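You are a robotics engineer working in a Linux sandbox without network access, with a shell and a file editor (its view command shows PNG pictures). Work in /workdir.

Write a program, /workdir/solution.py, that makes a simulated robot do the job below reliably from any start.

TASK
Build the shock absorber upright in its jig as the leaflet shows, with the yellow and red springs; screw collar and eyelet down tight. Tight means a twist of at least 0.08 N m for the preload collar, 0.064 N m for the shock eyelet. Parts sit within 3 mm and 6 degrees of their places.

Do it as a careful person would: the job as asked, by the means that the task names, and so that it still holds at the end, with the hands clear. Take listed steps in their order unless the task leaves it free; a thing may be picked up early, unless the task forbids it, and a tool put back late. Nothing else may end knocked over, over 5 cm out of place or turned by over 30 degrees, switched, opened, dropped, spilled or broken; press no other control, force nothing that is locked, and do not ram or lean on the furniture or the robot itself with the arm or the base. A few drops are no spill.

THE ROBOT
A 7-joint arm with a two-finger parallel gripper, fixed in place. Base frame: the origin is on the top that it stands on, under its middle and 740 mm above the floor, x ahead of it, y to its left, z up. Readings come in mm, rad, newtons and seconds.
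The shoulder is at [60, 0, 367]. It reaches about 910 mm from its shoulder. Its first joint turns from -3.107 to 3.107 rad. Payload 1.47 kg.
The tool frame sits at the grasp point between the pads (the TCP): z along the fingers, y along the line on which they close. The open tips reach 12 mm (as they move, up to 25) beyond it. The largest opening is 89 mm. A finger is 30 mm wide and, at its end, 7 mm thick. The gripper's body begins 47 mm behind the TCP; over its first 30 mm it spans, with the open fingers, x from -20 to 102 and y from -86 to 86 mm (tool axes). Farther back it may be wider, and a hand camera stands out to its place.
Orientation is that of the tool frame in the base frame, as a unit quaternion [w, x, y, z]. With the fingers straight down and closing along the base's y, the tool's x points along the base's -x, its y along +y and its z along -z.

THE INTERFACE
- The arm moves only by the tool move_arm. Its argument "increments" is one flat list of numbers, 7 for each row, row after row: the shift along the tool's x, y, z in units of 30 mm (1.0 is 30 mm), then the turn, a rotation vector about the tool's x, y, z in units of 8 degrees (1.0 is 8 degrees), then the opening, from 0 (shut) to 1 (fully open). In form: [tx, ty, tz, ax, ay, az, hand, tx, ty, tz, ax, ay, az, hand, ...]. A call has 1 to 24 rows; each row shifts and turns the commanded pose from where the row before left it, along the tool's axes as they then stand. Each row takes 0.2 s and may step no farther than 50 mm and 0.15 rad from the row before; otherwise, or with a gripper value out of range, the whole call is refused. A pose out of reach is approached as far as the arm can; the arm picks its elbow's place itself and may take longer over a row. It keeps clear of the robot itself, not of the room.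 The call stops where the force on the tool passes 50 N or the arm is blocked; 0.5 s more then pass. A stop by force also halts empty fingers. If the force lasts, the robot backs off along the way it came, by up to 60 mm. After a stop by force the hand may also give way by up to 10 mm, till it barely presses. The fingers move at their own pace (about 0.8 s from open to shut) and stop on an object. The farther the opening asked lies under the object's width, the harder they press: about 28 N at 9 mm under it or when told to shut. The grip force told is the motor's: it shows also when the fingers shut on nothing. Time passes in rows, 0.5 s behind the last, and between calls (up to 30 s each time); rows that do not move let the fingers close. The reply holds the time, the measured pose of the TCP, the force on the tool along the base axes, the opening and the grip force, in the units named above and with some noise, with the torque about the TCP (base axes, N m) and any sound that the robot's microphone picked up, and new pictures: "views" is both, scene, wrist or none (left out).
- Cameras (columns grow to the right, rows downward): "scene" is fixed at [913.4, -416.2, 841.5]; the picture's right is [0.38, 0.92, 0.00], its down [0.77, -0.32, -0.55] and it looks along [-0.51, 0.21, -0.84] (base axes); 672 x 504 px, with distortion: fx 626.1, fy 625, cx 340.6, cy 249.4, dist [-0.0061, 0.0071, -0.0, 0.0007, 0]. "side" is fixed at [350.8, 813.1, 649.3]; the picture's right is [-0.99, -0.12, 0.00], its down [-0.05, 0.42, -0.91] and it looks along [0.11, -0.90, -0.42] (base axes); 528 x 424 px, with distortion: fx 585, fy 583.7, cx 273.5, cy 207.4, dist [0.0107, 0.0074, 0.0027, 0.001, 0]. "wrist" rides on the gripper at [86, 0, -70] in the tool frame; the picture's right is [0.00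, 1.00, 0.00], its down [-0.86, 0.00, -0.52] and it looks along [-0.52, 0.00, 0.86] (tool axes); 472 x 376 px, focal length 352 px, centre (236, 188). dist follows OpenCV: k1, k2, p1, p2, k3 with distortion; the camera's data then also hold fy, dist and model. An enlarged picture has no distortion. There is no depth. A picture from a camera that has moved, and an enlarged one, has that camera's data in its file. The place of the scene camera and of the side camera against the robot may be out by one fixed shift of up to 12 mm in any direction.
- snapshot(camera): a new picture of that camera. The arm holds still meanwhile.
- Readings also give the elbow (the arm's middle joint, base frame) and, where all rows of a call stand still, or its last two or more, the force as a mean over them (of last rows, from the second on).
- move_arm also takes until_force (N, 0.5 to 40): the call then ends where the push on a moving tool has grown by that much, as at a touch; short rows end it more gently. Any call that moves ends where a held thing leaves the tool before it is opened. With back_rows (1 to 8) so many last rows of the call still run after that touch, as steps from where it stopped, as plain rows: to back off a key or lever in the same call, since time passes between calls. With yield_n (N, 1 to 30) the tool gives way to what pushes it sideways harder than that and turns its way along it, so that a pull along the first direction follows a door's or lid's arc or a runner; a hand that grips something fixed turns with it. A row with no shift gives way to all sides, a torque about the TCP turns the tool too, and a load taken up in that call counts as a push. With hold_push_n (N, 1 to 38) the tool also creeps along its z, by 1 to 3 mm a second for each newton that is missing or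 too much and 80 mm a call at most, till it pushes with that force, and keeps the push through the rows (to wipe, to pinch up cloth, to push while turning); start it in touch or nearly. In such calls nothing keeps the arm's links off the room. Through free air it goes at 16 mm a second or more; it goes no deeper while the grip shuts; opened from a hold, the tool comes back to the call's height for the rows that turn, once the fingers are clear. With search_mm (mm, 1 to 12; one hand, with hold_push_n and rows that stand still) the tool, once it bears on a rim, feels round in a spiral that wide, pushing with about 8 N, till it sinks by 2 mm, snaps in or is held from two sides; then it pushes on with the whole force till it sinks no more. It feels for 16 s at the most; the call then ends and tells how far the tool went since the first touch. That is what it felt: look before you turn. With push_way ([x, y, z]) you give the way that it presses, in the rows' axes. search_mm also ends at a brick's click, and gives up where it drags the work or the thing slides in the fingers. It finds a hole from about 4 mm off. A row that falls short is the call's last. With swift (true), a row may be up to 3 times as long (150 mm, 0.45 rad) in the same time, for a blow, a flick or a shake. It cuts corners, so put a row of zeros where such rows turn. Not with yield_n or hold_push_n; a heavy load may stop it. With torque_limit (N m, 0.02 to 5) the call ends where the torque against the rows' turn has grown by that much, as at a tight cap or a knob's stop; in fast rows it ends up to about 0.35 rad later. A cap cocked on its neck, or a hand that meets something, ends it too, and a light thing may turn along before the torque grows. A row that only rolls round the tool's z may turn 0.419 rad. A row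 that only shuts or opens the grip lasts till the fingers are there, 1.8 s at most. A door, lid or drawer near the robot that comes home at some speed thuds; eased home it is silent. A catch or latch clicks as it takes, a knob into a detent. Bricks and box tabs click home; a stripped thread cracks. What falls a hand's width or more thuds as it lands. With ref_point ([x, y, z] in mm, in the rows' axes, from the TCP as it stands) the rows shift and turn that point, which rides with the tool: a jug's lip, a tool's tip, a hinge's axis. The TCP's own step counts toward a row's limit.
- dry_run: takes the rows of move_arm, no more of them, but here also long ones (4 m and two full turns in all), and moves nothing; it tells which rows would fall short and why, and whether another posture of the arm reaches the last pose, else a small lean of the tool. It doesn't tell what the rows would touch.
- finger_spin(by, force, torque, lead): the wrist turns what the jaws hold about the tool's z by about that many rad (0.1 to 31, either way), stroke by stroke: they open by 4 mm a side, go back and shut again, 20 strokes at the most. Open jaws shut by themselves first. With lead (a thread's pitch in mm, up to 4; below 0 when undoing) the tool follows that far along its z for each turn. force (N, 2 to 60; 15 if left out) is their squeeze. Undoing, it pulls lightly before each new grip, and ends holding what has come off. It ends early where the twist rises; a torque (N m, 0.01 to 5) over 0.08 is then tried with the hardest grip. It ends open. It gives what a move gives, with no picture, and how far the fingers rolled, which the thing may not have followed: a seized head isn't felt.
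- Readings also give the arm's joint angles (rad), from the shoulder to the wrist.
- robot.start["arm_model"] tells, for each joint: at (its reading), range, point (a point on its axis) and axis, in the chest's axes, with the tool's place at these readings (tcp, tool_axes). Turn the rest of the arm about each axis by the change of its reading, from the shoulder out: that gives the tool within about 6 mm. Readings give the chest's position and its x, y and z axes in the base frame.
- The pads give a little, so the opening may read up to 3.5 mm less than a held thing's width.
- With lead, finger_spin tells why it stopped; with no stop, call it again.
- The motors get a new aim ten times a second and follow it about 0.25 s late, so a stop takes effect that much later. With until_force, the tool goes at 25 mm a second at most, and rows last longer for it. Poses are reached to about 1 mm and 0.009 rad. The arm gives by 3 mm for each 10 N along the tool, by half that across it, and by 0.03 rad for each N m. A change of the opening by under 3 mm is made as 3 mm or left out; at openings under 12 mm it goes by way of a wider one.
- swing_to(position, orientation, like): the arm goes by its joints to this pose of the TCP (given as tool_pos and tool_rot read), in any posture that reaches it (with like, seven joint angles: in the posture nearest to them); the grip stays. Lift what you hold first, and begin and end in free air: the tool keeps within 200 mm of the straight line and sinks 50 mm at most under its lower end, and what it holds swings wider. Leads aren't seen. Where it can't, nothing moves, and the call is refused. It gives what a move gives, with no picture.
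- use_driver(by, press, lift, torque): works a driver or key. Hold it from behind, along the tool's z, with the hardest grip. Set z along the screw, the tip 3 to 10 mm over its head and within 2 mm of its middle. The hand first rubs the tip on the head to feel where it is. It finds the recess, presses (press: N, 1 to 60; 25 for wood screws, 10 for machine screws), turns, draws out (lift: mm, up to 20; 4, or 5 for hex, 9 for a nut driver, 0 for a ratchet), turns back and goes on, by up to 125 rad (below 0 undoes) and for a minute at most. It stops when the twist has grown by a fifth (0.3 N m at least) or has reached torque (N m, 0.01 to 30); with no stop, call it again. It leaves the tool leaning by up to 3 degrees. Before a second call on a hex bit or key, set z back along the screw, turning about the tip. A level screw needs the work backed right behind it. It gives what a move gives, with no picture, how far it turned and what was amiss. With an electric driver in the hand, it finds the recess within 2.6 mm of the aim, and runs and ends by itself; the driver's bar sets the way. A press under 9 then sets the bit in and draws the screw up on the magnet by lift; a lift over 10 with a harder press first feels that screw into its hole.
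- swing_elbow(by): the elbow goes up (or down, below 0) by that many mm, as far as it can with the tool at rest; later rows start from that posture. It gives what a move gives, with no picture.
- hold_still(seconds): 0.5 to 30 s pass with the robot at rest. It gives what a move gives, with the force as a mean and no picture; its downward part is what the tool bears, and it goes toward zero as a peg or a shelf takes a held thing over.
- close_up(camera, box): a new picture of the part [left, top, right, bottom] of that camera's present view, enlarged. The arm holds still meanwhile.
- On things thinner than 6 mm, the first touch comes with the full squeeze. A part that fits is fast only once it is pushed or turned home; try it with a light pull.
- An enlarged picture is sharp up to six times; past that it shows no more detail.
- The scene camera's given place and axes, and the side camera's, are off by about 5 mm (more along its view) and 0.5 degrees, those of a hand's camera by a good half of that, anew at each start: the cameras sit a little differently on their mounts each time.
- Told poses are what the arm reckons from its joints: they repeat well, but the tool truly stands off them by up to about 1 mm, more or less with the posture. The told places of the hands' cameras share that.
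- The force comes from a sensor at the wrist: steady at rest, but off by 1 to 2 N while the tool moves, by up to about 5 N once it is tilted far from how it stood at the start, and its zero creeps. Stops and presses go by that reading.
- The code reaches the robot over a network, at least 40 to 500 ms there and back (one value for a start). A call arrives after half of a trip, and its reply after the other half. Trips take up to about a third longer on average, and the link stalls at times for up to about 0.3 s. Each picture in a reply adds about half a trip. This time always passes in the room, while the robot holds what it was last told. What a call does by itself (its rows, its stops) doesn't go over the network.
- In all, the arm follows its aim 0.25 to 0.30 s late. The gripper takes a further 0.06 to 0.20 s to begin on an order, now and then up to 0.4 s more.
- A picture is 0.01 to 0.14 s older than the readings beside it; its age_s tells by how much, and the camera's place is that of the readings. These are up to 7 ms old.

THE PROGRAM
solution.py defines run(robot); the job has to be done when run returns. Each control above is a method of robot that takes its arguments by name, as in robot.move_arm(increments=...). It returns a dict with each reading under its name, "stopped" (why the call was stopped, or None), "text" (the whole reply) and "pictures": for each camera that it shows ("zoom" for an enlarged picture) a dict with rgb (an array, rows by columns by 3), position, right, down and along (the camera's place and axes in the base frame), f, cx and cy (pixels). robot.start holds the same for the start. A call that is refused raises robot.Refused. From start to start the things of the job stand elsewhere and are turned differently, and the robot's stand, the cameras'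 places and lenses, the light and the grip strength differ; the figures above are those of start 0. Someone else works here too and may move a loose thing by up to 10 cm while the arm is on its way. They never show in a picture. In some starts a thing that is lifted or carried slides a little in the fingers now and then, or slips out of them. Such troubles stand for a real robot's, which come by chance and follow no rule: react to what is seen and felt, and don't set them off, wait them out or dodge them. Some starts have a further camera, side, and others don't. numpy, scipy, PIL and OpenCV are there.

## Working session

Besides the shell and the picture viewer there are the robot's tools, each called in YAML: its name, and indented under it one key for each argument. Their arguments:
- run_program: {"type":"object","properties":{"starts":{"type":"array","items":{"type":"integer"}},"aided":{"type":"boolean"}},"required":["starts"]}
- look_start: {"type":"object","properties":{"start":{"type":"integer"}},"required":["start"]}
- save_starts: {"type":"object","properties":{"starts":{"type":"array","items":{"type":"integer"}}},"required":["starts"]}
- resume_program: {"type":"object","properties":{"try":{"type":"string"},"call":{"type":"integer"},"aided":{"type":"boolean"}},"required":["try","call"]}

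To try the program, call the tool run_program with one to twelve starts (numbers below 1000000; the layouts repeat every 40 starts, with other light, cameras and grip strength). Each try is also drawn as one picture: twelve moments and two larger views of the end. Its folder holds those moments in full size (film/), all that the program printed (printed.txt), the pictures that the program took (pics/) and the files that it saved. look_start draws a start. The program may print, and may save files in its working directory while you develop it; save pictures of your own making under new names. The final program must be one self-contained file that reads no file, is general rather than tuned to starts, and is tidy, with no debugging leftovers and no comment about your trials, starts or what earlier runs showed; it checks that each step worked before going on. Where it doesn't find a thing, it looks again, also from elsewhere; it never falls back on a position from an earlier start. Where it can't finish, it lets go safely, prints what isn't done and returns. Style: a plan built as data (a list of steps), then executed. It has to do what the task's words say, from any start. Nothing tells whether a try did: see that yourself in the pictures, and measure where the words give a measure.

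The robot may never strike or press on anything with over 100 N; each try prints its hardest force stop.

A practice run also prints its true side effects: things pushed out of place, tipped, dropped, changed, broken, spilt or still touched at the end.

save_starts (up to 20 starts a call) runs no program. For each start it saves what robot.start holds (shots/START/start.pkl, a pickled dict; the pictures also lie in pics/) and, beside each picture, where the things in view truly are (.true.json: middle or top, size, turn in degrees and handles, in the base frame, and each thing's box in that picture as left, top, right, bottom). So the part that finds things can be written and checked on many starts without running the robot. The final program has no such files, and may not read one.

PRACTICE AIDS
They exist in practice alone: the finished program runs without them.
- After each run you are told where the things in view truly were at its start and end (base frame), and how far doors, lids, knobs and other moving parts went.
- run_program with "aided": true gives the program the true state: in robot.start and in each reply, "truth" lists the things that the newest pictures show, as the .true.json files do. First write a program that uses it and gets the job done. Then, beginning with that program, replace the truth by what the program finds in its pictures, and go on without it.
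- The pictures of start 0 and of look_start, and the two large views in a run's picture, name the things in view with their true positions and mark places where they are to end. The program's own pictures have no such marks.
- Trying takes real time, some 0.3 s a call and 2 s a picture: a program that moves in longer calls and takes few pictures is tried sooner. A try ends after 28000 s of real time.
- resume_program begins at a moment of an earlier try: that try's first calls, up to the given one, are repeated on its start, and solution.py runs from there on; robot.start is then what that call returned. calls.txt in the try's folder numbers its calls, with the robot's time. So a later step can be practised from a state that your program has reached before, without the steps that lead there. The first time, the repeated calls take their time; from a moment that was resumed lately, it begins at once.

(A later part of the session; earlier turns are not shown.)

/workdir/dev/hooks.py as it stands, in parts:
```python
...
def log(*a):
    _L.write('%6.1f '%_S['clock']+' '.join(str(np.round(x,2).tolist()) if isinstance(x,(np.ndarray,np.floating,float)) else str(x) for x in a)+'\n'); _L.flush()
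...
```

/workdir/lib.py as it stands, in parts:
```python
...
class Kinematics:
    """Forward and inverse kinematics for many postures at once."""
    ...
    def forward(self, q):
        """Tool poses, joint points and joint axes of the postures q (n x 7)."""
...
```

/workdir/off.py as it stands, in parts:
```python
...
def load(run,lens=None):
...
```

```bash
cd /workdir && for s in 3 11; do echo "=== $s"; grep -B12 -m1 'finds no way' runs/029_start$s/log.txt | cut -c1-200; done; grep -c REFUSED runs/029_start*/log.txt; grep -h -i -E 'slipped|thud|no longer' runs/029_start*/log.txt | cut -c1-200
```

```text
=== 3
 733.5    REFUSED swing_to it found no way there; nothing moved
 733.5    REFUSED swing_to it found no way there; nothing moved
 733.5    REFUSED swing_to it found no way there; nothing moved
 733.5    REFUSED swing_to it found no way there; nothing moved
 733.5    REFUSED swing_to it found no way there; nothing moved
 733.5    REFUSED swing_to it found no way there; nothing moved
 733.5    REFUSED swing_to it found no way there; nothing moved
 733.5    REFUSED swing_to it found no way there; nothing moved
 733.5    REFUSED swing_to it found no way there; nothing moved
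 733.5    REFUSED swing_to it found no way there; nothing moved
 733.5    REFUSED swing_to it found no way there; nothing moved
 733.5    REFUSED swing_to it found no way there; nothing moved
 733.5 !! put_on the arm finds no way to get there
=== 11
 671.8    REFUSED swing_to it found no way there; nothing moved
 671.8    REFUSED swing_to it found no way there; nothing moved
 671.8    REFUSED swing_to it found no way there; nothing moved
 671.8    REFUSED swing_to it found no way there; nothing moved
 671.8    REFUSED swing_to it found no way there; nothing moved
 671.8    REFUSED swing_to it found no way there; nothing moved
 671.8    REFUSED swing_to it found no way there; nothing moved
 671.8    REFUSED swing_to it found no way there; nothing moved
 671.8    REFUSED swing_to it found no way there; nothing moved
 671.8    REFUSED swing_to it found no way there; nothing moved
 671.8    REFUSED swing_to it found no way there; nothing moved
 671.8    REFUSED swing_to it found no way there; nothing moved
 671.8 !! put_on the arm finds no way to get there
runs/029_start1/log.txt:0
runs/029_start10/log.txt:0
runs/029_start11/log.txt:132
runs/029_start12/log.txt:1
runs/029_start13/log.txt:0
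runs/029_start2/log.txt:57
runs/029_start3/log.txt:113
runs/029_start4/log.txt:0
runs/029_start5/log.txt:0
runs/029_start6/log.txt:5
runs/029_start8/log.txt:1
runs/029_start9/log.txt:0
```

```bash
cd /workdir && sed -n '/>> tighten:collar/,/>> assemble:yellow/p' runs/029_start4/log.txt | grep -v view | sed -e 's/, /,/g; s/^ *//; s/  */ /g' | awk '/twist/{printf " tw %s", $3; next}{printf "\n%s", $0}' | sed 's/move_//' > tmp/t4.txt; head -24 tmp/t4.txt | cut -c1-170; echo ...; tail -30 tmp/t4.txt | cut -c1-170; ls runs/029_start4; cat runs/029_start11/printed.txt
```

```text
279.8 >> tighten:collar
282.6 #177  2 [553.5,-6.6,173.2] F [-0.5,-0.39,-0.43] T [0.07,-0.03,-0.03] w 56.8 q [-0.07,0.5,-0.0,1.8,0.16,1.15,0.36] 
282.6 >> ways_to_turn:collar
282.6 options 77 1.9s
286.1 #178 swing 0 [536.5,-11.0,126.7] F [-0.5,-1.4,-0.4] T [0.2,-0.03,-0.16] w 56.8 q [-0.22,0.79,0.01,1.54,0.37,1.46,0.42] 
287.1 #179  1 [535.8,-11.3,126.4] F [-0.74,-1.22,-0.31] T [0.15,-0.03,-0.12] w 56.8 q [-0.22,0.79,0.01,1.55,0.37,1.46,0.42] 
287.1 entered cost 0.30 of 77 last [503.2,35.9,82.1] ax[-0.176,-0.646,-0.743] yaw74.8 x [0.2,0.72,-0.67] [120]
290.7 #181  12 {'until_force': 7} [507.7,18.1,82.3] F [-0.5,-1.1,-0.1] T [0.13,-0.04,-0.12] w 56.8 q [-0.18,0.78,0.03,1.71,0.4,1.3,0.39]  tw -0.132
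292.1 #182  3 [510.1,20.0,81.9] F [-0.8,-1.3,-0.9] T [0.14,-0.02,-0.13] w 56.8 q [-0.11,0.87,0.04,1.54,0.21,1.44,0.26]  tw -0.147
293.5 #183  3 [511.3,24.5,82.4] F [-1.1,-1.1,-0.9] T [0.13,-0.03,-0.13] w 56.8 q [-0.03,0.91,0.06,1.45,0.03,1.51,0.1]  tw -0.143
294.9 #184  3 [510.9,27.1,83.3] F [-1.2,0.1,-1.4] T [-0.04,0.01,0.03] w 56.8 q [0.05,0.91,0.08,1.46,-0.15,1.51,-0.06]  tw 0.033
296.3 #185  3 [509.2,31.2,83.0] F [-1.8,0.4,-1.5] T [-0.13,-0.08,0.12] w 56.8 q [0.13,0.86,0.1,1.56,-0.33,1.44,-0.22]  tw 0.134
297.9 #186  3 [506.6,34.3,83.1] F [-0.9,0.7,-1.0] T [-0.17,-0.04,0.1] w 56.8 q [0.19,0.77,0.12,1.73,-0.52,1.31,-0.35]  tw 0.112
299.3 #187  3 [503.2,35.4,83.8] F [-1.0,1.4,-1.3] T [-0.28,-0.07,0.11] w 56.8 q [0.22,0.67,0.13,1.92,-0.73,1.16,-0.45]  tw 0.124 tw 0.124
301.0 #188  2 [502.9,35.3,83.5] F [-0.88,1.41,-1.04] T [-0.27,-0.09,0.13] w 40.3 q [0.22,0.67,0.13,1.92,-0.73,1.16,-0.44] 
302.4 #189  3 [506.2,34.0,83.5] F [-1.9,0.7,2.4] T [-0.19,-0.04,0.15] w 40.3 q [0.19,0.78,0.11,1.72,-0.52,1.32,-0.35]  tw 0.170
303.8 #190  3 [508.7,31.6,83.5] F [-4.0,0.4,3.1] T [-0.1,0.05,0.12] w 40.3 q [0.14,0.86,0.09,1.56,-0.33,1.44,-0.22]  tw 0.148
305.1 #191  3 [510.5,28.3,83.3] F [-2.7,-0.5,2.0] T [0.05,-0.02,-0.01] w 40.3 q [0.06,0.91,0.07,1.45,-0.14,1.52,-0.07]  tw -0.008
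306.6 #192  3 [510.6,24.6,83.3] F [-3.5,-0.5,2.9] T [0.09,0.12,-0.02] w 40.3 q [-0.02,0.91,0.05,1.45,0.04,1.52,0.1]  tw -0.028
307.5 #193  1 [510.6,23.9,83.3] F [-2.3,-0.8,2.4] T [0.13,0.06,-0.06] w 40.3 q [-0.04,0.9,0.04,1.47,0.09,1.5,0.14]  tw -0.072
308.5 #194  1 [510.3,22.9,83.4] F [-1.5,-0.3,2.3] T [0.15,0.04,-0.08] w 40.3 q [-0.06,0.89,0.04,1.49,0.13,1.48,0.18]  tw -0.087
309.9 #195  3 [508.9,19.5,83.0] F [-2.5,-1.1,3.3] T [0.19,-0.01,-0.11] w 40.3 q [-0.14,0.82,0.02,1.62,0.32,1.37,0.32]  tw -0.134
311.1 #196  2 [507.9,18.4,83.1] F [-2.2,-1.0,3.7] T [0.18,0.02,-0.09] w 40.3 q [-0.17,0.78,0.01,1.7,0.41,1.31,0.38]  tw -0.113
...
504.2 #323  1 [509.6,18.6,82.5] F [-1.3,-2.4,-0.4] T [0.11,-0.06,-0.14] w 40.8 q [-0.11,0.81,-0.04,1.65,0.4,1.36,0.34]  tw -0.171
505.2 #324  1 [508.5,17.7,82.3] F [-1.7,-3.3,0.1] T [0.08,0.02,-0.06] w 40.8 q [-0.13,0.79,-0.04,1.7,0.45,1.32,0.36]  tw -0.100
506.8 #325  2 [508.7,18.8,82.5] F [-0.79,-1.59,0.01] T [0.1,-0.04,-0.1] w 56.8 q [-0.12,0.78,-0.04,1.7,0.45,1.32,0.37] 
510.9 #326  16 [504.4,37.3,83.5] F [-1.1,1.3,-0.6] T [-0.23,-0.12,0.12] w 56.8 q [0.29,0.67,0.06,1.92,-0.69,1.14,-0.47]  tw 0.138
513.0 #327  2 [503.4,37.1,83.2] F [-1.49,1.23,-0.5] T [-0.21,-0.09,0.09] w 40.8 q [0.29,0.67,0.06,1.92,-0.69,1.14,-0.47] 
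514.0 #328  1 [503.9,36.9,83.1] F [-2.1,2.8,-0.3] T [-0.19,0.02,0.04] w 40.8 q [0.28,0.7,0.06,1.87,-0.64,1.18,-0.44]  tw 0.074
515.4 #329  3 [507.5,34.5,83.1] F [-1.0,2.8,0.9] T [-0.21,0.0,0.09] w 40.8 q [0.23,0.79,0.05,1.68,-0.43,1.33,-0.35]  tw 0.119
516.8 #330  3 [510.1,31.4,83.0] F [-1.2,2.7,1.7] T [-0.09,-0.05,0.06] w 40.8 q [0.16,0.87,0.03,1.53,-0.24,1.45,-0.21]  tw 0.093
518.1 #331  3 [511.3,27.7,82.8] F [-1.0,2.3,2.4] T [0.03,0.04,-0.03] w 40.8 q [0.08,0.91,0.01,1.45,-0.05,1.52,-0.05]  tw -0.003
519.5 #332  3 [511.7,23.8,82.9] F [-1.5,0.6,3.3] T [0.04,0.02,-0.07] w 40.8 q [0.0,0.9,-0.01,1.46,0.12,1.5,0.11]  tw -0.066
520.5 #333  1 [511.2,22.9,82.8] F [-1.6,0.7,2.4] T [0.08,0.05,-0.07] w 40.8 q [-0.02,0.9,-0.02,1.48,0.17,1.49,0.16]  tw -0.067
521.5 #334  1 [511.0,21.8,82.8] F [-0.9,0.6,2.9] T [0.13,0.13,-0.09] w 40.8 q [-0.04,0.88,-0.02,1.52,0.22,1.46,0.2]  tw -0.087
523.0 #335  3 [509.1,18.4,82.5] F [0.4,0.0,2.7] T [0.07,0.02,0.01] w 40.8 q [-0.11,0.8,-0.04,1.66,0.4,1.35,0.33]  tw 0.013
524.0 #336  1 [508.5,17.7,82.8] F [-0.6,-0.4,4.1] T [0.13,0.06,0.06] w 40.8 q [-0.12,0.78,-0.04,1.7,0.45,1.32,0.36]  tw 0.052
526.0 #337  2 [508.5,17.7,82.7] F [-0.22,-0.76,0.08] T [0.12,-0.03,-0.11] w 56.8 q [-0.12,0.78,-0.04,1.7,0.44,1.32,0.36] 
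530.0 #338  16 [503.8,37.0,82.3] F [-0.5,0.8,-0.7] T [-0.18,-0.04,0.04] w 56.8 q [0.29,0.67,0.06,1.92,-0.7,1.14,-0.46]  tw 0.048
531.6 #339  2 [503.4,36.9,82.3] F [-0.93,0.88,-0.54] T [-0.19,-0.06,0.06] w 40.8 q [0.29,0.67,0.06,1.92,-0.69,1.14,-0.46] 
532.6 #340  1 [504.3,36.6,82.4] F [-1.3,3.0,0.0] T [-0.21,-0.06,0.16] w 40.8 q [0.28,0.7,0.06,1.88,-0.64,1.18,-0.45]  tw 0.186
533.6 #341  1 [504.6,35.2,82.3] F [-2.1,1.5,-0.4] T [-0.19,0.01,0.47] w 40.8 q [0.26,0.72,0.06,1.83,-0.59,1.22,-0.43]  tw 0.497
535.1 #342  2 [505.0,35.2,82.4] F [-1.05,1.03,-0.82] T [-0.19,0.0,0.05] w 56.8 q [0.26,0.72,0.06,1.82,-0.58,1.22,-0.43] 
536.7 #343  4 [522.4,71.6,127.3] F [-0.9,0.8,-1.2] T [-0.21,-0.06,0.1] w 56.8 q [0.31,0.7,0.09,1.7,-0.53,1.37,-0.46] 
538.3 #344  2 [522.5,71.6,127.2] F [-0.75,0.81,-0.95] T [-0.17,-0.04,0.07] w 88.8 q [0.31,0.7,0.09,1.7,-0.53,1.37,-0.46] 
538.3 >> confirm:collar
540.3 #345 swing 0 [552.3,56.1,172.6] F [-0.5,0.4,-0.6] T [-0.11,-0.05,0.02] w 88.8 q [0.16,0.51,0.0,1.78,-0.13,1.17,-0.29] 
541.3 #346  1 [552.6,55.9,173.1] F [-0.37,0.29,-0.66] T [-0.08,-0.01,0.01] w 88.8 q [0.16,0.51,0.0,1.78,-0.13,1.17,-0.29] 
544.0 #348 swing 0 [552.7,-4.8,173.1] F [-0.3,-0.2,-0.3] T [0.01,-0.03,-0.03] w 88.8 q [-0.07,0.49,-0.01,1.81,0.17,1.14,0.36] 
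544.9 #349  1 [552.8,-4.7,173.1] F [-0.16,-0.37,-0.49] T [0.05,0.02,-0.03] w 88.8 q [-0.07,0.49,-0.01,1.81,0.16,1.14,0.36] 
544.9 rec collar 0.87 [500.3,26.2,67.1] ax[0.0,0.0,1.0] yaw0.2 1.0s TRUE [500.0,25.0,67.0] tilt0 yaw-176.0
544.9 seating collar beside 0.4 above -5.6 lean 0.3
544.9 >> assemble:yellow spring
calls.txt
film
film.png
fits.pkl
log.txt
pics
printed.txt
solution.py
views.pkl
Trouble: the arm finds no way to get there.
The shock absorber is built.
```

```bash
cd /workdir && grep -B8 -A3 -m1 'REFUSED' runs/029_start3/log.txt | cut -c1-220; grep -B8 -A3 -m1 'REFUSED' runs/029_start11/log.txt | cut -c1-220; grep -B6 -A3 -m1 'REFUSED' runs/029_start2/log.txt | cut -c1-220; cat src/40_kinematics.py
```

```text
 689.3    #457 move_ 1  [295.6, -32.2, 128.2] F [0.02, -0.42, 0.2] T [0.08, 0.0, -0.01] w 88.4 q [-0.11, -0.16, -0.08, 2.88, 0.12, 0.65, -1.75]   
 689.3    view 74 confirm:cup
 689.3  rec cup 0.84 [268.8, -42.5, 15.0] ax[-0.011, -0.008, 1.0] yaw-1.8 0.6s  TRUE [269.0, -43.0, 15.0] tilt0 yaw-46.0
 689.3 >> ways_to_grip:cup
 689.3  options 30 2.0s
 689.3 >> pick:cup
 693.6    #459 move_ 2  [295.6, -32.2, 128.1] F [0.03, -0.45, 0.2] T [0.06, -0.01, -0.01] w 53.3 q [-0.11, -0.16, -0.08, 2.88, 0.12, 0.65, -1.75]   
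 695.5    #460 swing 0  [295.6, -32.0, 249.9] F [-0.1, -0.6, -0.4] T [0.12, -0.04, -0.02] w 53.3 q [-0.13, -0.55, -0.07, 2.74, 0.05, 1.16, -1.67]   
 695.5    REFUSED swing_to it found no way there; nothing moved
 696.8    #461 swing 0  [295.7, -31.8, 310.0] F [0.1, -0.6, 0.3] T [0.11, -0.03, -0.01] w 53.3 q [-0.13, -0.62, -0.07, 2.62, 0.04, 1.37, -1.65]   
 696.8    REFUSED swing_to it found no way there; nothing moved
 698.1    #462 swing 0  [295.6, -32.0, 379.7] F [0.1, -0.7, -0.1] T [0.12, 0.0, -0.02] w 53.3 q [-0.12, -0.65, -0.08, 2.43, 0.04, 1.58, -1.63]   
 631.2    #448 swing 0  [312.1, 73.6, 157.1] F [0.3, 0.1, 0.5] T [-0.06, 0.01, 0.03] w 88.8 q [0.1, -0.08, -0.05, 2.69, 0.4, 0.93, -1.65]   
 632.1    #449 move_ 1  [311.6, 73.8, 156.9] F [0.41, 0.18, 0.68] T [-0.08, 0.01, 0.03] w 88.8 q [0.1, -0.08, -0.05, 2.69, 0.4, 0.93, -1.66]   
 632.1    view 61 confirm:red spring
 632.1  rec red spring 0.95 [264.1, 81.3, 43.7] ax[0.0, -0.005, 1.0] yaw-135.0 3.2s  TRUE [264.0, 81.0, 43.0] tilt0 yaw-129.0
 632.1 >> ways_to_grip:red spring
 632.1  options 8 0.5s
 632.1 >> pick:red spring
 637.7    #451 move_ 2  [311.6, 73.8, 156.9] F [0.43, 0.13, 0.54] T [-0.05, 0.04, 0.04] w 51.6 q [0.1, -0.08, -0.05, 2.69, 0.4, 0.93, -1.66]   
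 637.7    REFUSED swing_to it found no way there; nothing moved
 637.7    REFUSED swing_to it found no way there; nothing moved
 639.2    #452 swing 0  [311.2, 74.2, 189.9] F [0.5, -0.1, 0.6] T [-0.04, 0.02, 0.03] w 51.6 q [0.09, -0.18, -0.05, 2.67, 0.36, 1.04, -1.6]   
 641.2    #453 swing 0  [318.5, 92.0, 230.6] F [-0.3, -1.0, -0.1] T [0.13, -0.04, 0.03] w 51.6 q [0.12, -0.87, 0.14, 3.11, 0.61, 0.64, -0.57]   
 775.2    view 87 search:body
 777.6    #531 swing 0  [401.1, -374.0, 307.6] F [0.0, 0.1, -0.8] T [0.04, 0.0, -0.02] w 88.4 q [-1.04, 0.24, 0.02, 1.83, 0.46, 1.26, -1.67]   
 778.5    #532 move_ 1  [401.5, -374.2, 307.5] F [0.18, 0.09, -0.8] T [0.03, 0.02, -0.01] w 88.4 q [-1.04, 0.24, 0.02, 1.83, 0.46, 1.26, -1.67]   
 778.5    view 88 search:body
 778.5 >> confirm:body
 781.3    #534 swing 0  [256.2, -301.0, 300.6] F [0.1, -0.1, -0.4] T [0.03, 0.04, 0.0] w 88.4 q [-1.19, -0.32, 0.07, 2.44, 0.26, 1.07, -0.7]   
 781.3    REFUSED swing_to it found no way there; nothing moved
 781.3    REFUSED swing_to it found no way there; nothing moved
 781.3    REFUSED swing_to it found no way there; nothing moved
 781.3    REFUSED swing_to it found no way there; nothing moved
# ---------------------------------------------------------------- kinematics

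class Kinematics:
    """Forward and inverse kinematics for many postures at once."""

    def __init__(self, start):
        model = start["arm_model"]
        chest = pose(start["chest position"], np.transpose(start["chest axes"]))
        self.at = np.array(model["at"])
        self.low, self.high = np.transpose(model["range"])
        self.points = moved(chest, model["point"])
        self.axes = unit(np.array(model["axis"]) @ chest[:3, :3].T)
        self.tool = chest @ frame(model["tcp"], model["tool_axes"][2], model["tool_axes"][0])
        self.skews = np.array([np.cross(np.eye(3), axis) for axis in self.axes])

    def forward(self, q):
        """Tool poses, joint points and joint axes of the postures q (n x 7)."""
        change = (np.atleast_2d(q) - self.at)[..., None, None]
        turns = np.eye(3) + np.sin(change) * self.skews + (1 - np.cos(change)) * (self.skews @ self.skews)
        R, p = np.tile(np.eye(3), (len(change), 1, 1)), np.zeros((len(change), 3))
        points, axes = [], []
        for j in range(7):
            points.append(R @ self.points[j] + p)
            axes.append(R @ self.axes[j])
            R = R @ turns[:, j]
            p = points[-1] - R @ self.points[j]
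        T = np.tile(np.eye(4), (len(change), 1, 1))
        T[:, :3, :3], T[:, :3, 3] = R @ self.tool[:3, :3], R @ self.tool[:3, 3] + p
        return T, np.stack(points, 1), np.stack(axes, 1)

    def solve(self, goals, q, rounds, swivel=None):
        """Postures near q that reach the goals; with a swivel they also drift towards that turn of the upper arm."""
        q = np.array(q, float)
        for k in range(rounds + 1):
            T, points, axes = self.forward(q)
            error = np.hstack([(goals - T)[:, :3, 3] / 300,
                               rotvec_of(goals[:, :3, :3] @ T[:, :3, :3].transpose(0, 2, 1))])
            if k == rounds:
                return q, norm(error) < 0.004
            J = np.concatenate([np.cross(axes, T[:, None, :3, 3] - points) / 300, axes], 2)
            back = J @ np.linalg.inv(J.transpose(0, 2, 1) @ J + 1e-3 * np.eye(6))
            step = (back @ error[..., None])[..., 0]
            if swivel is not None and k < rounds - 4:
                pull = -0.3 * q * [0, 0, 1, 0, 0.1, 0, 0.1]
                pull[:, 2] += 0.3 * swivel
                step += pull - (back @ (pull[:, None] @ J).transpose(0, 2, 1))[..., 0]
            q += step * np.minimum(1, 0.6 / np.maximum(np.abs(step).max(1, keepdims=True), 1e-9))
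            if swivel is not None:
                q[:, [4, 6]] = wrap(q[:, [4, 6]])

    def room(self, q):
        """How far each posture is from the nearest end of a joint."""
        return np.minimum(q - self.low, self.high - q).min(-1)
```

```bash
cd /workdir && cat > tw.sh <<'E'
#!/bin/bash
# tw.sh run part head tail
sed -n "/>> tighten:$2/,/ rec $2/p" runs/$1/log.txt | grep -v view | sed -e 's/, /,/g; s/^ *//; s/  */ /g' | awk '/twist/{printf " tw %s", $3; next}{printf "\n%s", $0}' | sed 's/move_//' > tmp/t4.txt; head -$3 tmp/t4.txt | cut -c1-160; echo ...; tail -$4 tmp/t4.txt | cut -c1-160
E
chmod +x tw.sh; ./tw.sh 029_start6 collar 15 26; echo; ./tw.sh 029_start8 collar 26 0; python3 -c "
import pickle,numpy as np
s=pickle.load(open('shots/0/start.pkl','rb')); m=s['arm_model']
for k,v in m.items(): print(k,np.round(v,2).tolist() if not isinstance(v,str) else v)"
```

```text
271.5 >> tighten:collar
274.6 #153  2 [553.2,-5.6,171.7] F [-0.09,-0.16,0.5] T [-0.01,-0.02,0.0] w 57.0 q [-0.07,0.5,0.0,1.81,0.16,1.14,0.37] 
274.6 >> ways_to_turn:collar
274.6 options 33 2.1s
278.5 #154 swing 0 [536.8,-11.4,127.9] F [0.1,-1.1,-0.2] T [0.12,0.01,-0.08] w 57.0 q [-0.22,0.79,0.02,1.54,0.36,1.46,0.42] 
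279.6 #155  1 [535.9,-11.3,127.1] F [-0.02,-0.95,-0.07] T [0.11,0.01,-0.07] w 57.0 q [-0.22,0.78,0.02,1.54,0.36,1.46,0.42] 
279.6 entered cost 0.34 of 33 last [503.0,34.6,82.2] ax[-0.174,-0.646,-0.743] yaw74.9 x [0.19,0.72,-0.67] [120]
283.3 #157  12 {'until_force': 7} [507.0,17.3,82.0] F [0.0,-0.8,0.0] T [0.09,-0.01,-0.06] w 57.0 q [-0.19,0.78,0.03,1.71,0.4,1.3,0.39]  tw -0.065
284.9 #158  3 [510.0,19.1,82.9] F [-0.1,-0.8,-0.4] T [0.1,0.01,-0.07] w 57.0 q [-0.12,0.87,0.05,1.54,0.2,1.44,0.26]  tw -0.078
286.4 #159  3 [510.7,23.1,82.4] F [-0.1,-0.1,-0.3] T [0.02,0.02,-0.02] w 57.0 q [-0.04,0.91,0.07,1.45,0.02,1.51,0.1]  tw -0.021
287.9 #160  3 [510.8,26.3,83.3] F [0.2,-0.5,-0.5] T [0.04,0.06,-0.06] w 57.0 q [0.05,0.9,0.09,1.46,-0.16,1.51,-0.06]  tw -0.066
289.4 #161  3 [508.9,30.3,83.2] F [0.0,0.0,-0.3] T [-0.01,0.0,0.0] w 57.0 q [0.12,0.85,0.11,1.56,-0.34,1.44,-0.22]  tw 0.000
291.1 #162  3 [506.2,32.8,83.6] F [-0.3,0.2,-0.1] T [-0.02,-0.05,0.04] w 57.0 q [0.18,0.77,0.12,1.73,-0.53,1.32,-0.35]  tw 0.044
292.6 #163  3 [503.1,34.9,83.6] F [-0.2,0.0,0.0] T [0.0,-0.04,0.01] w 57.0 q [0.22,0.68,0.14,1.92,-0.73,1.17,-0.44]  tw 0.012 tw 0.012
...
479.8 #262  3 [510.4,19.0,81.7] F [-0.4,-0.5,3.4] T [0.13,0.03,-0.06] w 40.3 q [-0.08,0.85,-0.03,1.57,0.3,1.42,0.26]  tw -0.067
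481.1 #263  2 [508.7,16.6,81.6] F [-1.1,-0.8,3.6] T [0.17,0.04,-0.05] w 40.3 q [-0.13,0.79,-0.04,1.7,0.44,1.32,0.36]  tw -0.065
483.6 #264  2 [508.2,17.4,80.4] F [0.02,-1.26,0.4] T [0.16,0.01,-0.09] w 56.3 q [-0.13,0.79,-0.04,1.7,0.45,1.31,0.36] 
488.4 #265  16 [503.7,34.8,81.6] F [-0.7,-0.3,0.3] T [0.06,-0.09,0.05] w 56.3 q [0.28,0.68,0.06,1.92,-0.7,1.14,-0.47]  tw 0.056
490.1 #266  2 [503.4,34.6,81.7] F [-1.71,-0.82,0.52] T [0.02,0.01,0.01] w 40.3 q [0.28,0.68,0.06,1.92,-0.7,1.14,-0.47] 
491.7 #267  3 [506.1,33.3,81.9] F [-0.3,-1.3,-0.2] T [0.0,-0.01,0.0] w 40.3 q [0.24,0.77,0.05,1.74,-0.48,1.29,-0.37]  tw -0.005
493.2 #268  3 [508.7,30.9,81.4] F [-0.9,0.6,0.1] T [0.06,0.07,-0.06] w 40.3 q [0.18,0.85,0.04,1.57,-0.29,1.42,-0.25]  tw -0.049
494.8 #269  3 [510.2,27.6,81.5] F [-0.3,-1.0,-0.4] T [0.07,0.07,-0.07] w 40.3 q [0.1,0.9,0.01,1.47,-0.11,1.5,-0.1]  tw -0.079
496.2 #270  3 [510.6,24.0,81.5] F [-0.3,-1.2,-0.1] T [0.08,0.05,-0.08] w 40.3 q [0.02,0.91,-0.0,1.46,0.07,1.51,0.07]  tw -0.093
497.7 #271  3 [509.6,20.5,81.2] F [-0.6,-1.3,-0.3] T [0.09,0.06,-0.06] w 40.3 q [-0.06,0.86,-0.02,1.55,0.26,1.44,0.23]  tw -0.074
499.3 #272  3 [507.6,17.8,81.1] F [-1.9,-0.2,0.9] T [0.14,0.07,0.05] w 40.3 q [-0.13,0.79,-0.04,1.7,0.44,1.32,0.36]  tw 0.036
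501.0 #273  2 [508.2,17.2,81.1] F [-0.48,-0.87,0.12] T [0.11,-0.03,-0.09] w 57.3 q [-0.13,0.79,-0.04,1.7,0.44,1.32,0.36] 
505.1 #274  16 [503.6,36.2,82.3] F [-0.7,-0.7,-0.6] T [0.04,-0.08,0.04] w 57.3 q [0.28,0.67,0.07,1.93,-0.7,1.13,-0.47]  tw 0.046
507.3 #275  2 [503.5,35.9,82.1] F [-0.38,-0.32,-0.04] T [0.0,-0.04,0.02] w 40.3 q [0.28,0.67,0.06,1.93,-0.7,1.13,-0.47] 
508.8 #276  3 [505.8,33.5,81.8] F [-2.1,-1.4,1.0] T [0.02,0.02,0.21] w 40.6 q [0.24,0.77,0.05,1.74,-0.48,1.29,-0.38]  tw 0.221
510.0 #277  1 [506.8,32.8,81.6] F [-2.2,0.0,0.8] T [0.04,0.03,0.09] w 40.3 q [0.23,0.8,0.05,1.68,-0.43,1.34,-0.35]  tw 0.109
511.4 #278  3 [509.3,30.2,81.9] F [-1.0,-0.1,0.3] T [0.03,0.02,0.45] w 40.0 q [0.17,0.87,0.03,1.54,-0.25,1.45,-0.22]  tw 0.455
513.1 #279  2 [509.4,30.0,81.8] F [-0.32,-0.26,-0.4] T [0.0,0.04,-0.03] w 57.0 q [0.16,0.87,0.03,1.53,-0.24,1.45,-0.21] 
514.9 #280  4 [543.8,50.5,126.4] F [0.1,-0.5,-0.7] T [0.03,0.03,-0.05] w 57.0 q [0.19,0.92,0.03,1.31,-0.23,1.63,-0.23] 
516.8 #281  2 [544.2,49.4,126.5] F [-0.13,-0.22,-0.03] T [0.03,-0.02,-0.02] w 89.0 q [0.19,0.91,0.03,1.31,-0.23,1.63,-0.23] 
516.8 >> confirm:collar
519.1 #282 swing 0 [552.9,54.5,172.2] F [0.0,-0.2,-0.1] T [0.03,-0.01,-0.02] w 89.0 q [0.16,0.51,0.0,1.78,-0.13,1.16,-0.29] 
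520.2 #283  1 [553.2,54.6,172.3] F [-0.06,-0.14,0.03] T [0.03,-0.03,-0.01] w 89.0 q [0.16,0.51,0.0,1.78,-0.13,1.16,-0.29] 
523.9 #285 swing 0 [553.3,-5.2,172.4] F [0.3,-0.4,0.2] T [0.06,0.02,-0.02] w 89.0 q [-0.06,0.49,-0.01,1.81,0.16,1.14,0.36] 
525.0 #286  1 [553.3,-5.4,172.4] F [0.19,-0.49,0.13] T [0.06,0.02,-0.01] w 89.0 q [-0.06,0.49,-0.01,1.81,0.16,1.14,0.36] 
525.0 rec collar 0.89 [499.9,24.1,67.2] ax[0.001,0.002,1.0] yaw-15.1 0.9s TRUE [499.0,25.0,67.0] tilt0 yaw20.0


240.2 >> tighten:collar
243.2 #150  2 [499.0,237.2,173.0] F [0.01,0.06,0.31] T [0.0,0.0,0.0] w 56.8 q [0.57,0.44,0.03,1.92,-0.33,1.01,-0.76] 
243.2 >> ways_to_turn:collar
243.2 options 77 1.7s
246.9 #151 swing 0 [524.8,217.9,127.2] F [0.3,0.5,-0.1] T [-0.07,0.06,0.02] w 56.8 q [0.58,0.97,0.0,1.21,-0.31,1.64,-0.38] 
247.8 #152  1 [525.3,218.5,127.5] F [0.09,0.53,0.23] T [-0.06,0.0,0.05] w 56.8 q [0.58,0.97,0.0,1.21,-0.31,1.64,-0.38] 
247.8 entered cost 0.35 of 77 last [489.1,174.5,82.7] ax[0.669,-0.001,-0.743] yaw180.0 x [-0.74,0.0,-0.67] [120]
251.4 #154  13 {'until_force': 7} [505.1,184.2,82.6] F [0.1,0.7,0.2] T [-0.07,0.02,0.04] w 56.8 q [0.55,0.92,0.0,1.44,-0.33,1.46,-0.35]  tw 0.043
252.8 #155  3 [502.1,185.7,83.3] F [-0.1,0.3,0.2] T [-0.02,0.01,0.01] w 56.8 q [0.61,0.82,0.02,1.64,-0.52,1.3,-0.47]  tw 0.012
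254.2 #156  3 [498.0,184.7,83.3] F [-0.1,0.3,0.4] T [0.0,0.0,0.01] w 56.8 q [0.64,0.7,0.02,1.87,-0.74,1.1,-0.56]  tw 0.010
255.5 #157  3 [494.7,183.7,83.5] F [0.0,0.0,1.0] T [0.07,0.05,0.01] w 56.8 q [0.66,0.59,0.0,2.09,-1.01,0.9,-0.6]  tw 0.010
256.9 #158  3 [492.1,181.6,83.3] F [-0.2,0.0,0.7] T [0.05,0.03,0.01] w 56.8 q [0.67,0.51,-0.05,2.26,-1.37,0.7,-0.59]  tw 0.011
258.2 #159  3 [490.1,178.1,84.1] F [-0.4,-0.3,0.4] T [0.05,0.01,0.02] w 56.8 q [0.64,0.44,-0.11,2.36,-1.84,0.53,-0.48]  tw 0.024
259.6 #160  3 [489.1,175.0,84.1] F [-0.3,0.0,0.4] T [0.01,0.01,-0.01] w 56.8 q [0.54,0.42,-0.09,2.39,-2.43,0.43,-0.29]  tw -0.010 tw -0.010
261.7 #161  2 [489.2,174.8,84.1] F [-0.31,-0.16,0.55] T [0.01,0.0,0.0] w 40.8 q [0.54,0.42,-0.09,2.39,-2.43,0.43,-0.29] 
263.1 #162  3 [490.0,178.5,84.1] F [-1.0,0.5,3.8] T [0.01,0.02,0.01] w 40.8 q [0.68,0.45,-0.15,2.35,-1.83,0.52,-0.48]  tw 0.009
264.4 #163  3 [491.9,181.7,83.9] F [-1.5,0.9,4.6] T [-0.03,0.1,0.04] w 40.8 q [0.71,0.5,-0.09,2.26,-1.35,0.69,-0.59]  tw 0.044
265.8 #164  3 [494.4,184.0,83.7] F [-0.3,1.3,4.2] T [-0.02,0.06,0.01] w 40.8 q [0.7,0.59,-0.03,2.08,-0.99,0.89,-0.61]  tw 0.006
267.1 #165  3 [497.8,185.5,83.5] F [0.6,0.3,3.7] T [-0.01,0.0,0.02] w 40.8 q [0.67,0.7,-0.01,1.87,-0.72,1.1,-0.57]  tw 0.013
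268.5 #166  3 [501.7,185.4,83.5] F [-0.6,1.3,4.0] T [-0.08,0.02,0.04] w 40.8 q [0.63,0.82,-0.01,1.64,-0.5,1.29,-0.48]  tw 0.049
269.9 #167  3 [505.2,184.1,83.5] F [-0.4,1.5,3.7] T [-0.08,0.01,0.05] w 40.8 q [0.56,0.92,-0.02,1.43,-0.31,1.46,-0.36]  tw 0.062
271.5 #168  2 [505.1,184.3,82.7] F [-0.09,0.49,1.0] T [-0.03,0.0,0.03] w 56.4 q [0.56,0.93,-0.02,1.43,-0.31,1.46,-0.36] 
275.4 #169  16 [488.9,174.3,83.5] F [0.0,0.0,0.7] T [0.03,0.07,-0.02] w 56.4 q [0.6,0.42,-0.14,2.38,-2.45,0.42,-0.25]  tw -0.020
277.0 #170  2 [488.9,174.8,83.6] F [-0.36,-0.14,0.81] T [0.04,0.04,0.01] w 40.4 q [0.6,0.42,-0.14,2.38,-2.45,0.42,-0.25] 
278.4 #171  3 [489.7,178.4,83.7] F [-0.1,0.8,0.6] T [0.11,-0.01,0.06] w 40.4 q [0.71,0.45,-0.18,2.35,-1.84,0.5,-0.47]  tw 0.052
...
at [-1.67, -0.91, 1.31, 2.3, 0.91, 1.31, 2.31]
range [[-3.05, 3.05], [-2.02, 2.06], [-3.05, 3.05], [-0.05, 3.16], [-3.05, 3.05], [-1.66, 3.11], [-3.05, 3.05]]
point [[60.0, 0.0, 0.0], [60.0, 0.0, 0.0], [82.2, 230.7, 179.3], [131.8, 217.5, 190.1], [408.8, 5.7, 148.4], [408.8, 5.7, 148.4], [460.1, -50.4, 51.4]]
axis [[0.0, 0.0, 1.0], [1.0, -0.1, 0.0], [0.08, 0.79, 0.61], [0.32, 0.56, -0.76], [0.65, -0.71, -0.26], [0.74, 0.68, -0.0], [0.0, -0.0, -1.0]]Traceback (most recent call last):
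  File "<string>", line 4, in <module>
    for k,v in m.items(): print(k,np.round(v,2).tolist() if not isinstance(v,str) else v)
                                  ~~~~~~~~^^^^^
    return _wrapfunc(a, 'round', decimals=decimals, out=out)
    return _wrapit(obj, method, *args, **kwds)
    result = getattr(arr, method)(*args, **kwds)
numpy._core._exceptions._UFuncOutputCastingError: Cannot cast ufunc 'multiply' output from dtype('float64') to dtype('bool') with casting rule 'same_kind'
```

```bash
cd /workdir && sed -n '/689.3 >> pick:cup/,/>> recover/p' runs/029_start3/log.txt | sed -e 's/, /,/g; s/^ *//; s/  */ /g; s/ F \[.*\] w / w /' | uniq -c -f2 | cut -c1-170 | head -50; echo; sed -n '/632.1 >> pick:red/,/>> recover/p' runs/029_start11/log.txt | sed -e 's/, /,/g; s/^ *//; s/  */ /g; s/ F \[.*\] w / w /' | uniq -c -f2 | cut -c1-170 | head -50
```

```text
      1 689.3 >> pick:cup
      1 693.6 #459 move_ 2 [295.6,-32.2,128.1] w 53.3 q [-0.11,-0.16,-0.08,2.88,0.12,0.65,-1.75] 
      1 695.5 #460 swing 0 [295.6,-32.0,249.9] w 53.3 q [-0.13,-0.55,-0.07,2.74,0.05,1.16,-1.67] 
      1 695.5 REFUSED swing_to it found no way there; nothing moved
      1 696.8 #461 swing 0 [295.7,-31.8,310.0] w 53.3 q [-0.13,-0.62,-0.07,2.62,0.04,1.37,-1.65] 
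      1 696.8 REFUSED swing_to it found no way there; nothing moved
      1 698.1 #462 swing 0 [295.6,-32.0,379.7] w 53.3 q [-0.12,-0.65,-0.08,2.43,0.04,1.58,-1.63] 
      1 699.7 #463 swing 0 [286.8,-33.2,380.3] w 53.3 q [-0.32,-1.08,-0.29,2.76,0.33,1.36,-1.01] 
      1 699.7 REFUSED swing_to it found no way there; nothing moved
      1 701.2 #464 swing 0 [286.5,-33.7,460.5] w 53.3 q [-0.28,-1.03,-0.27,2.52,0.34,1.51,-0.91] 
      1 702.8 #465 swing 0 [282.2,-34.9,460.2] w 53.3 q [-0.53,-1.38,-0.28,2.8,0.54,1.35,-0.31] 
      1 702.8 REFUSED swing_to it found no way there; nothing moved
      1 704.8 #466 swing 0 [471.0,-79.6,462.6] w 53.3 q [-0.27,-0.72,-0.12,2.65,1.2,0.62,-0.23] 
      1 706.7 #467 swing 0 [483.8,-122.0,259.5] w 53.3 q [0.03,-0.06,0.01,2.51,1.84,-0.3,-0.15] 
      1 708.4 #468 swing 0 [271.0,-36.7,190.1] w 53.3 q [0.22,0.36,0.24,2.41,2.57,-1.04,-0.19] 
      1 709.5 #469 swing 0 [271.5,-37.2,115.2] w 53.3 q [0.27,0.6,0.2,2.37,2.46,-0.89,-0.02] 
      1 710.4 #470 move_ 1 [271.6,-37.0,115.1] w 53.3 q [0.27,0.6,0.2,2.38,2.46,-0.89,-0.02] 
      1 710.4 entered cost 2.50 of 30 last [271.2,-37.1,40.3] ax[-0.268,-0.574,-0.773] yaw-115.8 x [-0.34,-0.7,0.63] [(0.17,-40),53.8]
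      1 711.7 #472 move_ 2 [271.7,-37.0,115.1] w 53.3 q [0.27,0.6,0.2,2.38,2.46,-0.89,-0.02] 
      1 711.7 view 75 pick:cup
      1 711.7 fit cup 0.94 [268.9,-42.5,15.0] ax[-0.011,-0.008,1.0] yaw-1.8 d [0.11,-0.07,0.0] r [0.0,0.0,0.0] TRUE [269.0,-43.0,15.0] tilt0 yaw-46.0
      1 715.2 #474 move_ 13 {'until_force': 7} [271.8,-36.5,53.8] w 53.3 q [0.35,0.8,0.13,2.3,2.4,-0.78,0.08] 
      1 717.5 #475 move_ 8 {'until_force': 7} [271.8,-36.9,40.1] w 53.3 q [0.36,0.84,0.12,2.28,2.39,-0.76,0.1] 
      1 719.6 #476 move_ 2 [271.6,-36.9,40.1] w 37.4 q [0.36,0.84,0.12,2.28,2.38,-0.76,0.1] 
      1 721.0 #477 move_ 3 [271.5,-36.7,52.1] w 37.4 q [0.35,0.8,0.13,2.3,2.4,-0.78,0.08] 
      1 722.6 #478 move_ 5 [271.4,-37.1,114.9] w 37.4 q [0.28,0.6,0.19,2.38,2.46,-0.89,-0.03] 
      1 722.6 >> measure_in_hand:
      1 722.6 view 76 measure_in_hand:
      1 722.6 fit cup 0.94 [-11.1,-0.1,23.4] ax[0.629,-0.006,-0.777] yaw-108.9 d [0.03,-0.08,0.03] r [-0.21,0.99,-0.19] TRUE [269.0,-43.0,90.0] tilt0 yaw-46.0
      1 722.6 best cup 0.94 [-11.1,-0.1,23.4] ax[0.632,-0.017,-0.775] yaw-109.2 0.6s
      1 722.6 >> put_on:cup
      1 725.3 #480 swing 0 [272.4,-36.7,250.3] w 37.4 q [0.16,0.2,0.26,2.39,2.63,-1.18,-0.34] 
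      1 725.3 REFUSED swing_to it found no way there; nothing moved
      1 726.6 #481 swing 0 [272.4,-37.0,310.1] w 37.4 q [0.14,0.06,0.26,2.34,2.67,-1.33,-0.47] 
      1 728.6 #482 swing 0 [335.7,-8.2,309.7] w 37.4 q [0.77,-0.77,-0.18,2.84,2.24,-0.75,-1.4] 
      1 728.6 REFUSED swing_to it found no way there; nothing moved
      1 729.9 #483 swing 0 [336.0,-8.3,379.9] w 37.4 q [0.86,-0.82,-0.24,2.63,2.34,-0.97,-1.6] 
      1 729.9 REFUSED swing_to it found no way there; nothing moved
      1 731.3 #484 swing 0 [336.2,-8.7,460.2] w 37.4 q [0.93,-0.8,-0.26,2.37,2.4,-1.17,-1.74] 
      1 731.3 REFUSED swing_to it found no way there; nothing moved
      1 733.5 #485 swing 0 [504.7,-62.7,476.4] w 37.4 q [0.35,-0.6,-0.17,2.55,1.64,-0.3,-1.9] 
    105 733.5 REFUSED swing_to it found no way there; nothing moved
      1 733.5 !! put_on the arm finds no way to get there
      1 733.5 !! assemble the arm finds no way to get there
      1 733.5 >> recover:

      1 632.1 >> pick:red spring
      1 637.7 #451 move_ 2 [311.6,73.8,156.9] w 51.6 q [0.1,-0.08,-0.05,2.69,0.4,0.93,-1.66] 
      2 637.7 REFUSED swing_to it found no way there; nothing moved
      1 639.2 #452 swing 0 [311.2,74.2,189.9] w 51.6 q [0.09,-0.18,-0.05,2.67,0.36,1.04,-1.6] 
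      1 641.2 #453 swing 0 [318.5,92.0,230.6] w 51.6 q [0.12,-0.87,0.14,3.11,0.61,0.64,-0.57] 
      1 644.3 #454 swing 0 [257.8,86.4,189.5] w 51.6 q [1.0,0.04,0.25,2.76,2.34,-0.77,-0.44] 
      1 645.3 #455 swing 0 [258.4,86.3,156.8] w 51.6 q [1.18,0.17,0.11,2.78,2.23,-0.69,-0.25] 
      1 646.2 #456 move_ 1 [258.0,86.8,156.5] w 51.6 q [1.17,0.18,0.11,2.78,2.24,-0.69,-0.25] 
      1 646.2 entered cost 1.69 of 8 last [258.2,86.7,81.3] ax[0.398,-0.368,-0.84] yaw-43.2 x [0.61,-0.57,0.54] [(0.0,-33),52]
      1 647.4 #458 move_ 2 [258.0,86.8,156.5] w 51.6 q [1.17,0.18,0.11,2.78,2.24,-0.69,-0.25] 
      1 647.4 view 62 pick:red spring
      1 647.4 fit red spring 0.99 [264.1,80.6,43.7] ax[-0.001,-0.003,1.0] yaw-135.0 d [-0.04,-0.68,0.0] r [-0.11,-0.07,-0.0] TRUE [264.0,81.0,43.0] tilt0 yaw-129.0
      1 651.1 #460 move_ 13 {'until_force': 7} [259.1,86.6,94.7] w 51.6 q [1.3,0.44,0.06,2.8,1.94,-0.55,0.19] 
      1 653.2 #461 move_ 7 {'until_force': 7} [258.9,86.2,80.4] w 51.6 q [1.34,0.5,0.03,2.81,1.85,-0.52,0.3] 
      1 654.7 #462 move_ 2 [258.8,86.2,80.6] w 36.0 q [1.34,0.5,0.03,2.81,1.85,-0.52,0.31] 
      1 656.0 #463 move_ 3 [258.6,86.2,93.2] w 36.0 q [1.3,0.44,0.06,2.81,1.92,-0.55,0.21] 
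      1 657.6 #464 move_ 5 [258.3,85.7,155.7] w 36.0 q [1.15,0.19,0.14,2.78,2.22,-0.7,-0.22] 
      1 657.6 >> measure_in_hand:
      1 657.6 view 63 measure_in_hand:
      1 657.6 fit red spring 0.94 [-13.8,0.0,34.6] ax[0.54,-0.01,-0.842] yaw91.4 d [-0.27,0.05,-0.53] r [-0.55,0.19,-0.43] TRUE [264.0,81.0,118.0] tilt0 yaw-129.0
      1 657.6 best red spring 0.95 [-12.2,0.0,33.0] ax[0.543,-0.019,-0.839] yaw90.8 1.0s
      1 657.6 >> put_on:red spring
      2 657.6 REFUSED swing_to it found no way there; nothing moved
      1 660.7 #466 swing 0 [257.9,85.0,190.4] w 36.0 q [1.1,0.05,0.15,2.76,2.34,-0.78,-0.43] 
      1 660.7 REFUSED swing_to it found no way there; nothing moved
      1 662.1 #467 swing 0 [258.3,84.5,250.0] w 36.0 q [1.06,-0.15,0.12,2.69,2.48,-0.94,-0.71] 
      1 662.1 REFUSED swing_to it found no way there; nothing moved
      1 663.4 #468 swing 0 [258.6,83.7,310.3] w 36.0 q [1.05,-0.3,0.08,2.6,2.55,-1.11,-0.92] 
      1 663.4 REFUSED swing_to it found no way there; nothing moved
      1 664.6 #469 swing 0 [258.3,83.1,380.0] w 36.0 q [1.05,-0.4,0.04,2.45,2.58,-1.31,-1.09] 
      1 666.4 #470 swing 0 [376.9,27.1,380.0] w 36.0 q [1.02,-0.99,-0.36,2.76,2.07,-0.77,-1.82] 
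      1 666.4 REFUSED swing_to it found no way there; nothing moved
      1 667.7 #471 swing 0 [376.8,27.5,460.5] w 36.0 q [1.13,-0.97,-0.35,2.49,2.19,-0.98,-1.98] 
     14 667.7 REFUSED swing_to it found no way there; nothing moved
      1 671.8 #472 swing 0 [435.8,-0.2,459.9] w 36.0 q [0.58,-0.97,-0.18,2.84,1.6,-0.35,-1.77] 
     92 671.8 REFUSED swing_to it found no way there; nothing moved
      1 671.8 !! put_on the arm finds no way to get there
      1 671.8 !! assemble the arm finds no way to get there
      1 671.8 >> recover:
```

```bash
cd /workdir && cat build.py && cat > dev/swing_exp.py <<'E'
import pickle
def run(robot):
    kin=Kinematics(robot.start); q=np.array(robot.start['joint angles']); rng=np.random.default_rng(int(abs(robot.start['tool_pos'][1])*1000)%9973)
    data=[]; texts=set()
    while len(data)<700:
        t=q+rng.uniform(-1,1,7)*[0.6,0.7,0.5,0.7,1.2,1.0,1.5]
        if np.any(t<[-1.2,-1.3,-0.5,1.7,-3,-1.5,-3]) or np.any(t>[1.2,0.6,0.5,3.12,3,1.8,3]):
            if len(data): continue
            t=np.array([0,-0.3,0,2.2,0,1,0.0])
        T=kin.forward(t)[0][0]
        if T[2,3]<330 or T[0,3]<120: continue
        x,y,z,w=Rotation.from_matrix(T[:3,:3]).as_quat()
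        try:
            r=robot.swing_to(position=T[:3,3].tolist(),orientation=[float(v) for v in (w,x,y,z)],like=t.tolist())
            n=np.array(r['joint angles']); data.append((q,t,n,r['stopped'])); q=n
        except robot.Refused as e:
            data.append((q,t,None,str(e))); texts.add(str(e))
    pickle.dump(data,open('swing.pkl','wb')); print(texts, sum(d[2] is None for d in data))
E
python3 build.py dev/swing_exp.py
```

```text
import sys,glob
parts=sorted(glob.glob('src/*.py'))
txt=''.join(open(f).read() for f in parts)
open('lib.py','w').write(txt)
for extra in sys.argv[1:]: txt+='\n\n'+open(extra).read()
open('solution.py','w').write(txt.rstrip('\n')+'\n')
```

run_program:
  starts: [0,1]

```text
start 0: the simulator could not run this start; take another

start 1: the simulator could not run this start; take another
```

```bash
cd /workdir; ls runs | tail -4; ls -la runs/030* 2>/dev/null; cat runs/030*/printed.txt 2>/dev/null | head; tail -3 runs/030*/calls.txt 2>/dev/null
```

```text
029_start8
029_start9
030_start0
030_start1
runs/030_start0:
total 108
drwxr-xr-x  4 agent agent  4096 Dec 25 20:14 .
drwxr-xr-x 59 agent agent  4096 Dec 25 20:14 ..
drwxr-xr-x  2 agent agent  4096 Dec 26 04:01 .link
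drwxr-xr-x  2 agent agent  4096 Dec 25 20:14 pics
-rw-r--r--  1 agent agent     0 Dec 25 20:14 printed.txt
-rw-r--r--  1 agent agent 90276 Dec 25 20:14 solution.py

runs/030_start1:
total 116
drwxr-xr-x  4 agent agent  4096 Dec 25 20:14 .
drwxr-xr-x 59 agent agent  4096 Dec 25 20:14 ..
drwxr-xr-x  2 agent agent 12288 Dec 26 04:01 .link
drwxr-xr-x  2 agent agent  4096 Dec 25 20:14 pics
-rw-r--r--  1 agent agent     0 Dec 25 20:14 printed.txt
-rw-r--r--  1 agent agent 90276 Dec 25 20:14 solution.py
```

```bash
cd /workdir && cat > dev/watchdog.py <<'E'
import signal as _signal, threading as _threading, os as _os
def _watchdog(seconds):
    t=_threading.Timer(seconds,lambda:_os._exit(3)); t.daemon=True; t.start()
E
cat > dev/swing_exp.py <<'E'
import pickle,time
def run(robot):
    _watchdog(420); t0=time.time()
    kin=Kinematics(robot.start); q=np.array(robot.start['joint angles']); rng=np.random.default_rng(int(abs(robot.start['tool_pos'][1])*1000)%9973)
    data=[]; texts=set(); lo=np.array([-1.2,-1.3,-0.5,1.7,-3,-1.5,-3]); hi=np.array([1.2,0.6,0.5,3.12,3,1.8,3])
    for k in range(20000):
        if time.time()-t0>240 or len(data)>=600: break
        t=np.clip(q,lo,hi)+rng.uniform(-1,1,7)*[0.6,0.7,0.5,0.7,1.2,1.0,1.5]
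        if np.any(t<lo) or np.any(t>hi): continue
        T=kin.forward(t)[0][0]
        if T[2,3]<330 or T[0,3]<120: continue
        x,y,z,w=Rotation.from_matrix(T[:3,:3]).as_quat()
        try:
            r=robot.swing_to(position=T[:3,3].tolist(),orientation=[float(v) for v in (w,x,y,z)],like=t.tolist())
            n=np.array(r['joint angles']); data.append((q,t,n,r['stopped'])); q=n
        except robot.Refused as e:
            data.append((q,t,None,str(e))); texts.add(str(e))
    pickle.dump(data,open('swing.pkl','wb')); print(texts, len(data), sum(d[2] is None for d in data))
E
python3 build.py dev/watchdog.py dev/swing_exp.py && cd tmp && timeout 60 python3 -c "
import sys,pickle; sys.path.insert(0,'..')
import solution
class R:
    class Refused(Exception): pass
    start=pickle.load(open('../shots/0/start.pkl','rb'))
    def swing_to(s,position,orientation,like): return {'joint angles':like,'stopped':None}
solution.run(R())"
```

```text
set() 600 0
```

run_program:
  starts: [0,1]

```text
start 0: the program ran to its end; ended at 526 s after 223 calls; force stops 0; side effects: none; picture: runs/031_start0/film.png
truly, at the start (base frame, mm): shock body middle [611.0, -348.0, 26.0], turned -135.0 degrees; short spring middle [549.0, -159.0, 22.0], turned 127.0 degrees; spring coupler middle [521.0, -379.0, 15.0], turned 79.0 degrees; long red spring middle [282.0, -91.0, 43.0], turned 162.0 degrees; spring cup middle [402.0, -98.0, 15.0], turned 169.0 degrees; preload collar middle [220.0, -268.0, 15.0], turned -121.0 degrees; shock eyelet middle [540.0, -220.0, 14.0], turned -114.0 degrees; long green spring middle [240.0, -170.0, 43.0], turned 135.0 degrees; shock kit board middle [431.0, -276.0, 12.0], turned 135.0 degrees; shock jig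 middle [407.0, -300.0, 28.0], turned 135.0 degrees
truly, at the end (base frame, mm): shock body middle [611.0, -348.0, 26.0], turned -135.0 degrees; short spring middle [549.0, -159.0, 22.0], turned 127.0 degrees; spring coupler middle [521.0, -379.0, 15.0], turned 79.0 degrees; long red spring middle [282.0, -91.0, 43.0], turned 162.0 degrees; spring cup middle [402.0, -98.0, 15.0], turned 169.0 degrees; preload collar middle [220.0, -268.0, 15.0], turned -121.0 degrees; shock eyelet middle [540.0, -220.0, 14.0], turned -114.0 degrees
{'it found no way there; nothing moved'} 223 10

start 1: the program ran to its end; ended at 500 s after 249 calls; force stops 15, the hardest at 59 N; side effects: none; picture: runs/031_start1/film.png
truly, at the start (base frame, mm): shock body middle [678.0, 186.0, 26.0], turned -90.0 degrees; short spring middle [415.0, 274.0, 22.0], turned -87.0 degrees; spring coupler middle [519.0, -21.0, 15.0], turned -38.0 degrees; long red spring middle [295.0, -12.0, 43.0], turned 62.0 degrees; spring cup middle [334.0, 251.0, 15.0], turned -134.0 degrees; preload collar middle [764.0, 254.0, 15.0], turned -180.0 degrees; shock eyelet middle [422.0, 15.0, 14.0], turned 43.0 degrees; long green spring middle [290.0, 50.0, 43.0], turned 180.0 degrees; shock kit board middle [500.0, 110.0, 12.0], turned 180.0 degrees
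truly, at the end (base frame, mm): shock body middle [678.0, 186.0, 26.0], turned -90.0 degrees; short spring middle [415.0, 274.0, 22.0], turned -87.0 degrees; spring coupler middle [519.0, -21.0, 15.0], turned -38.0 degrees; long red spring middle [295.0, -12.0, 43.0], turned 62.0 degrees; spring cup middle [334.0, 251.0, 15.0], turned -134.0 degrees; preload collar middle [764.0, 254.0, 15.0], turned -180.0 degrees; shock eyelet middle [422.0, 15.0, 14.0], turned 43.0 degrees
{'it found no way there; nothing moved'} 249 13
```

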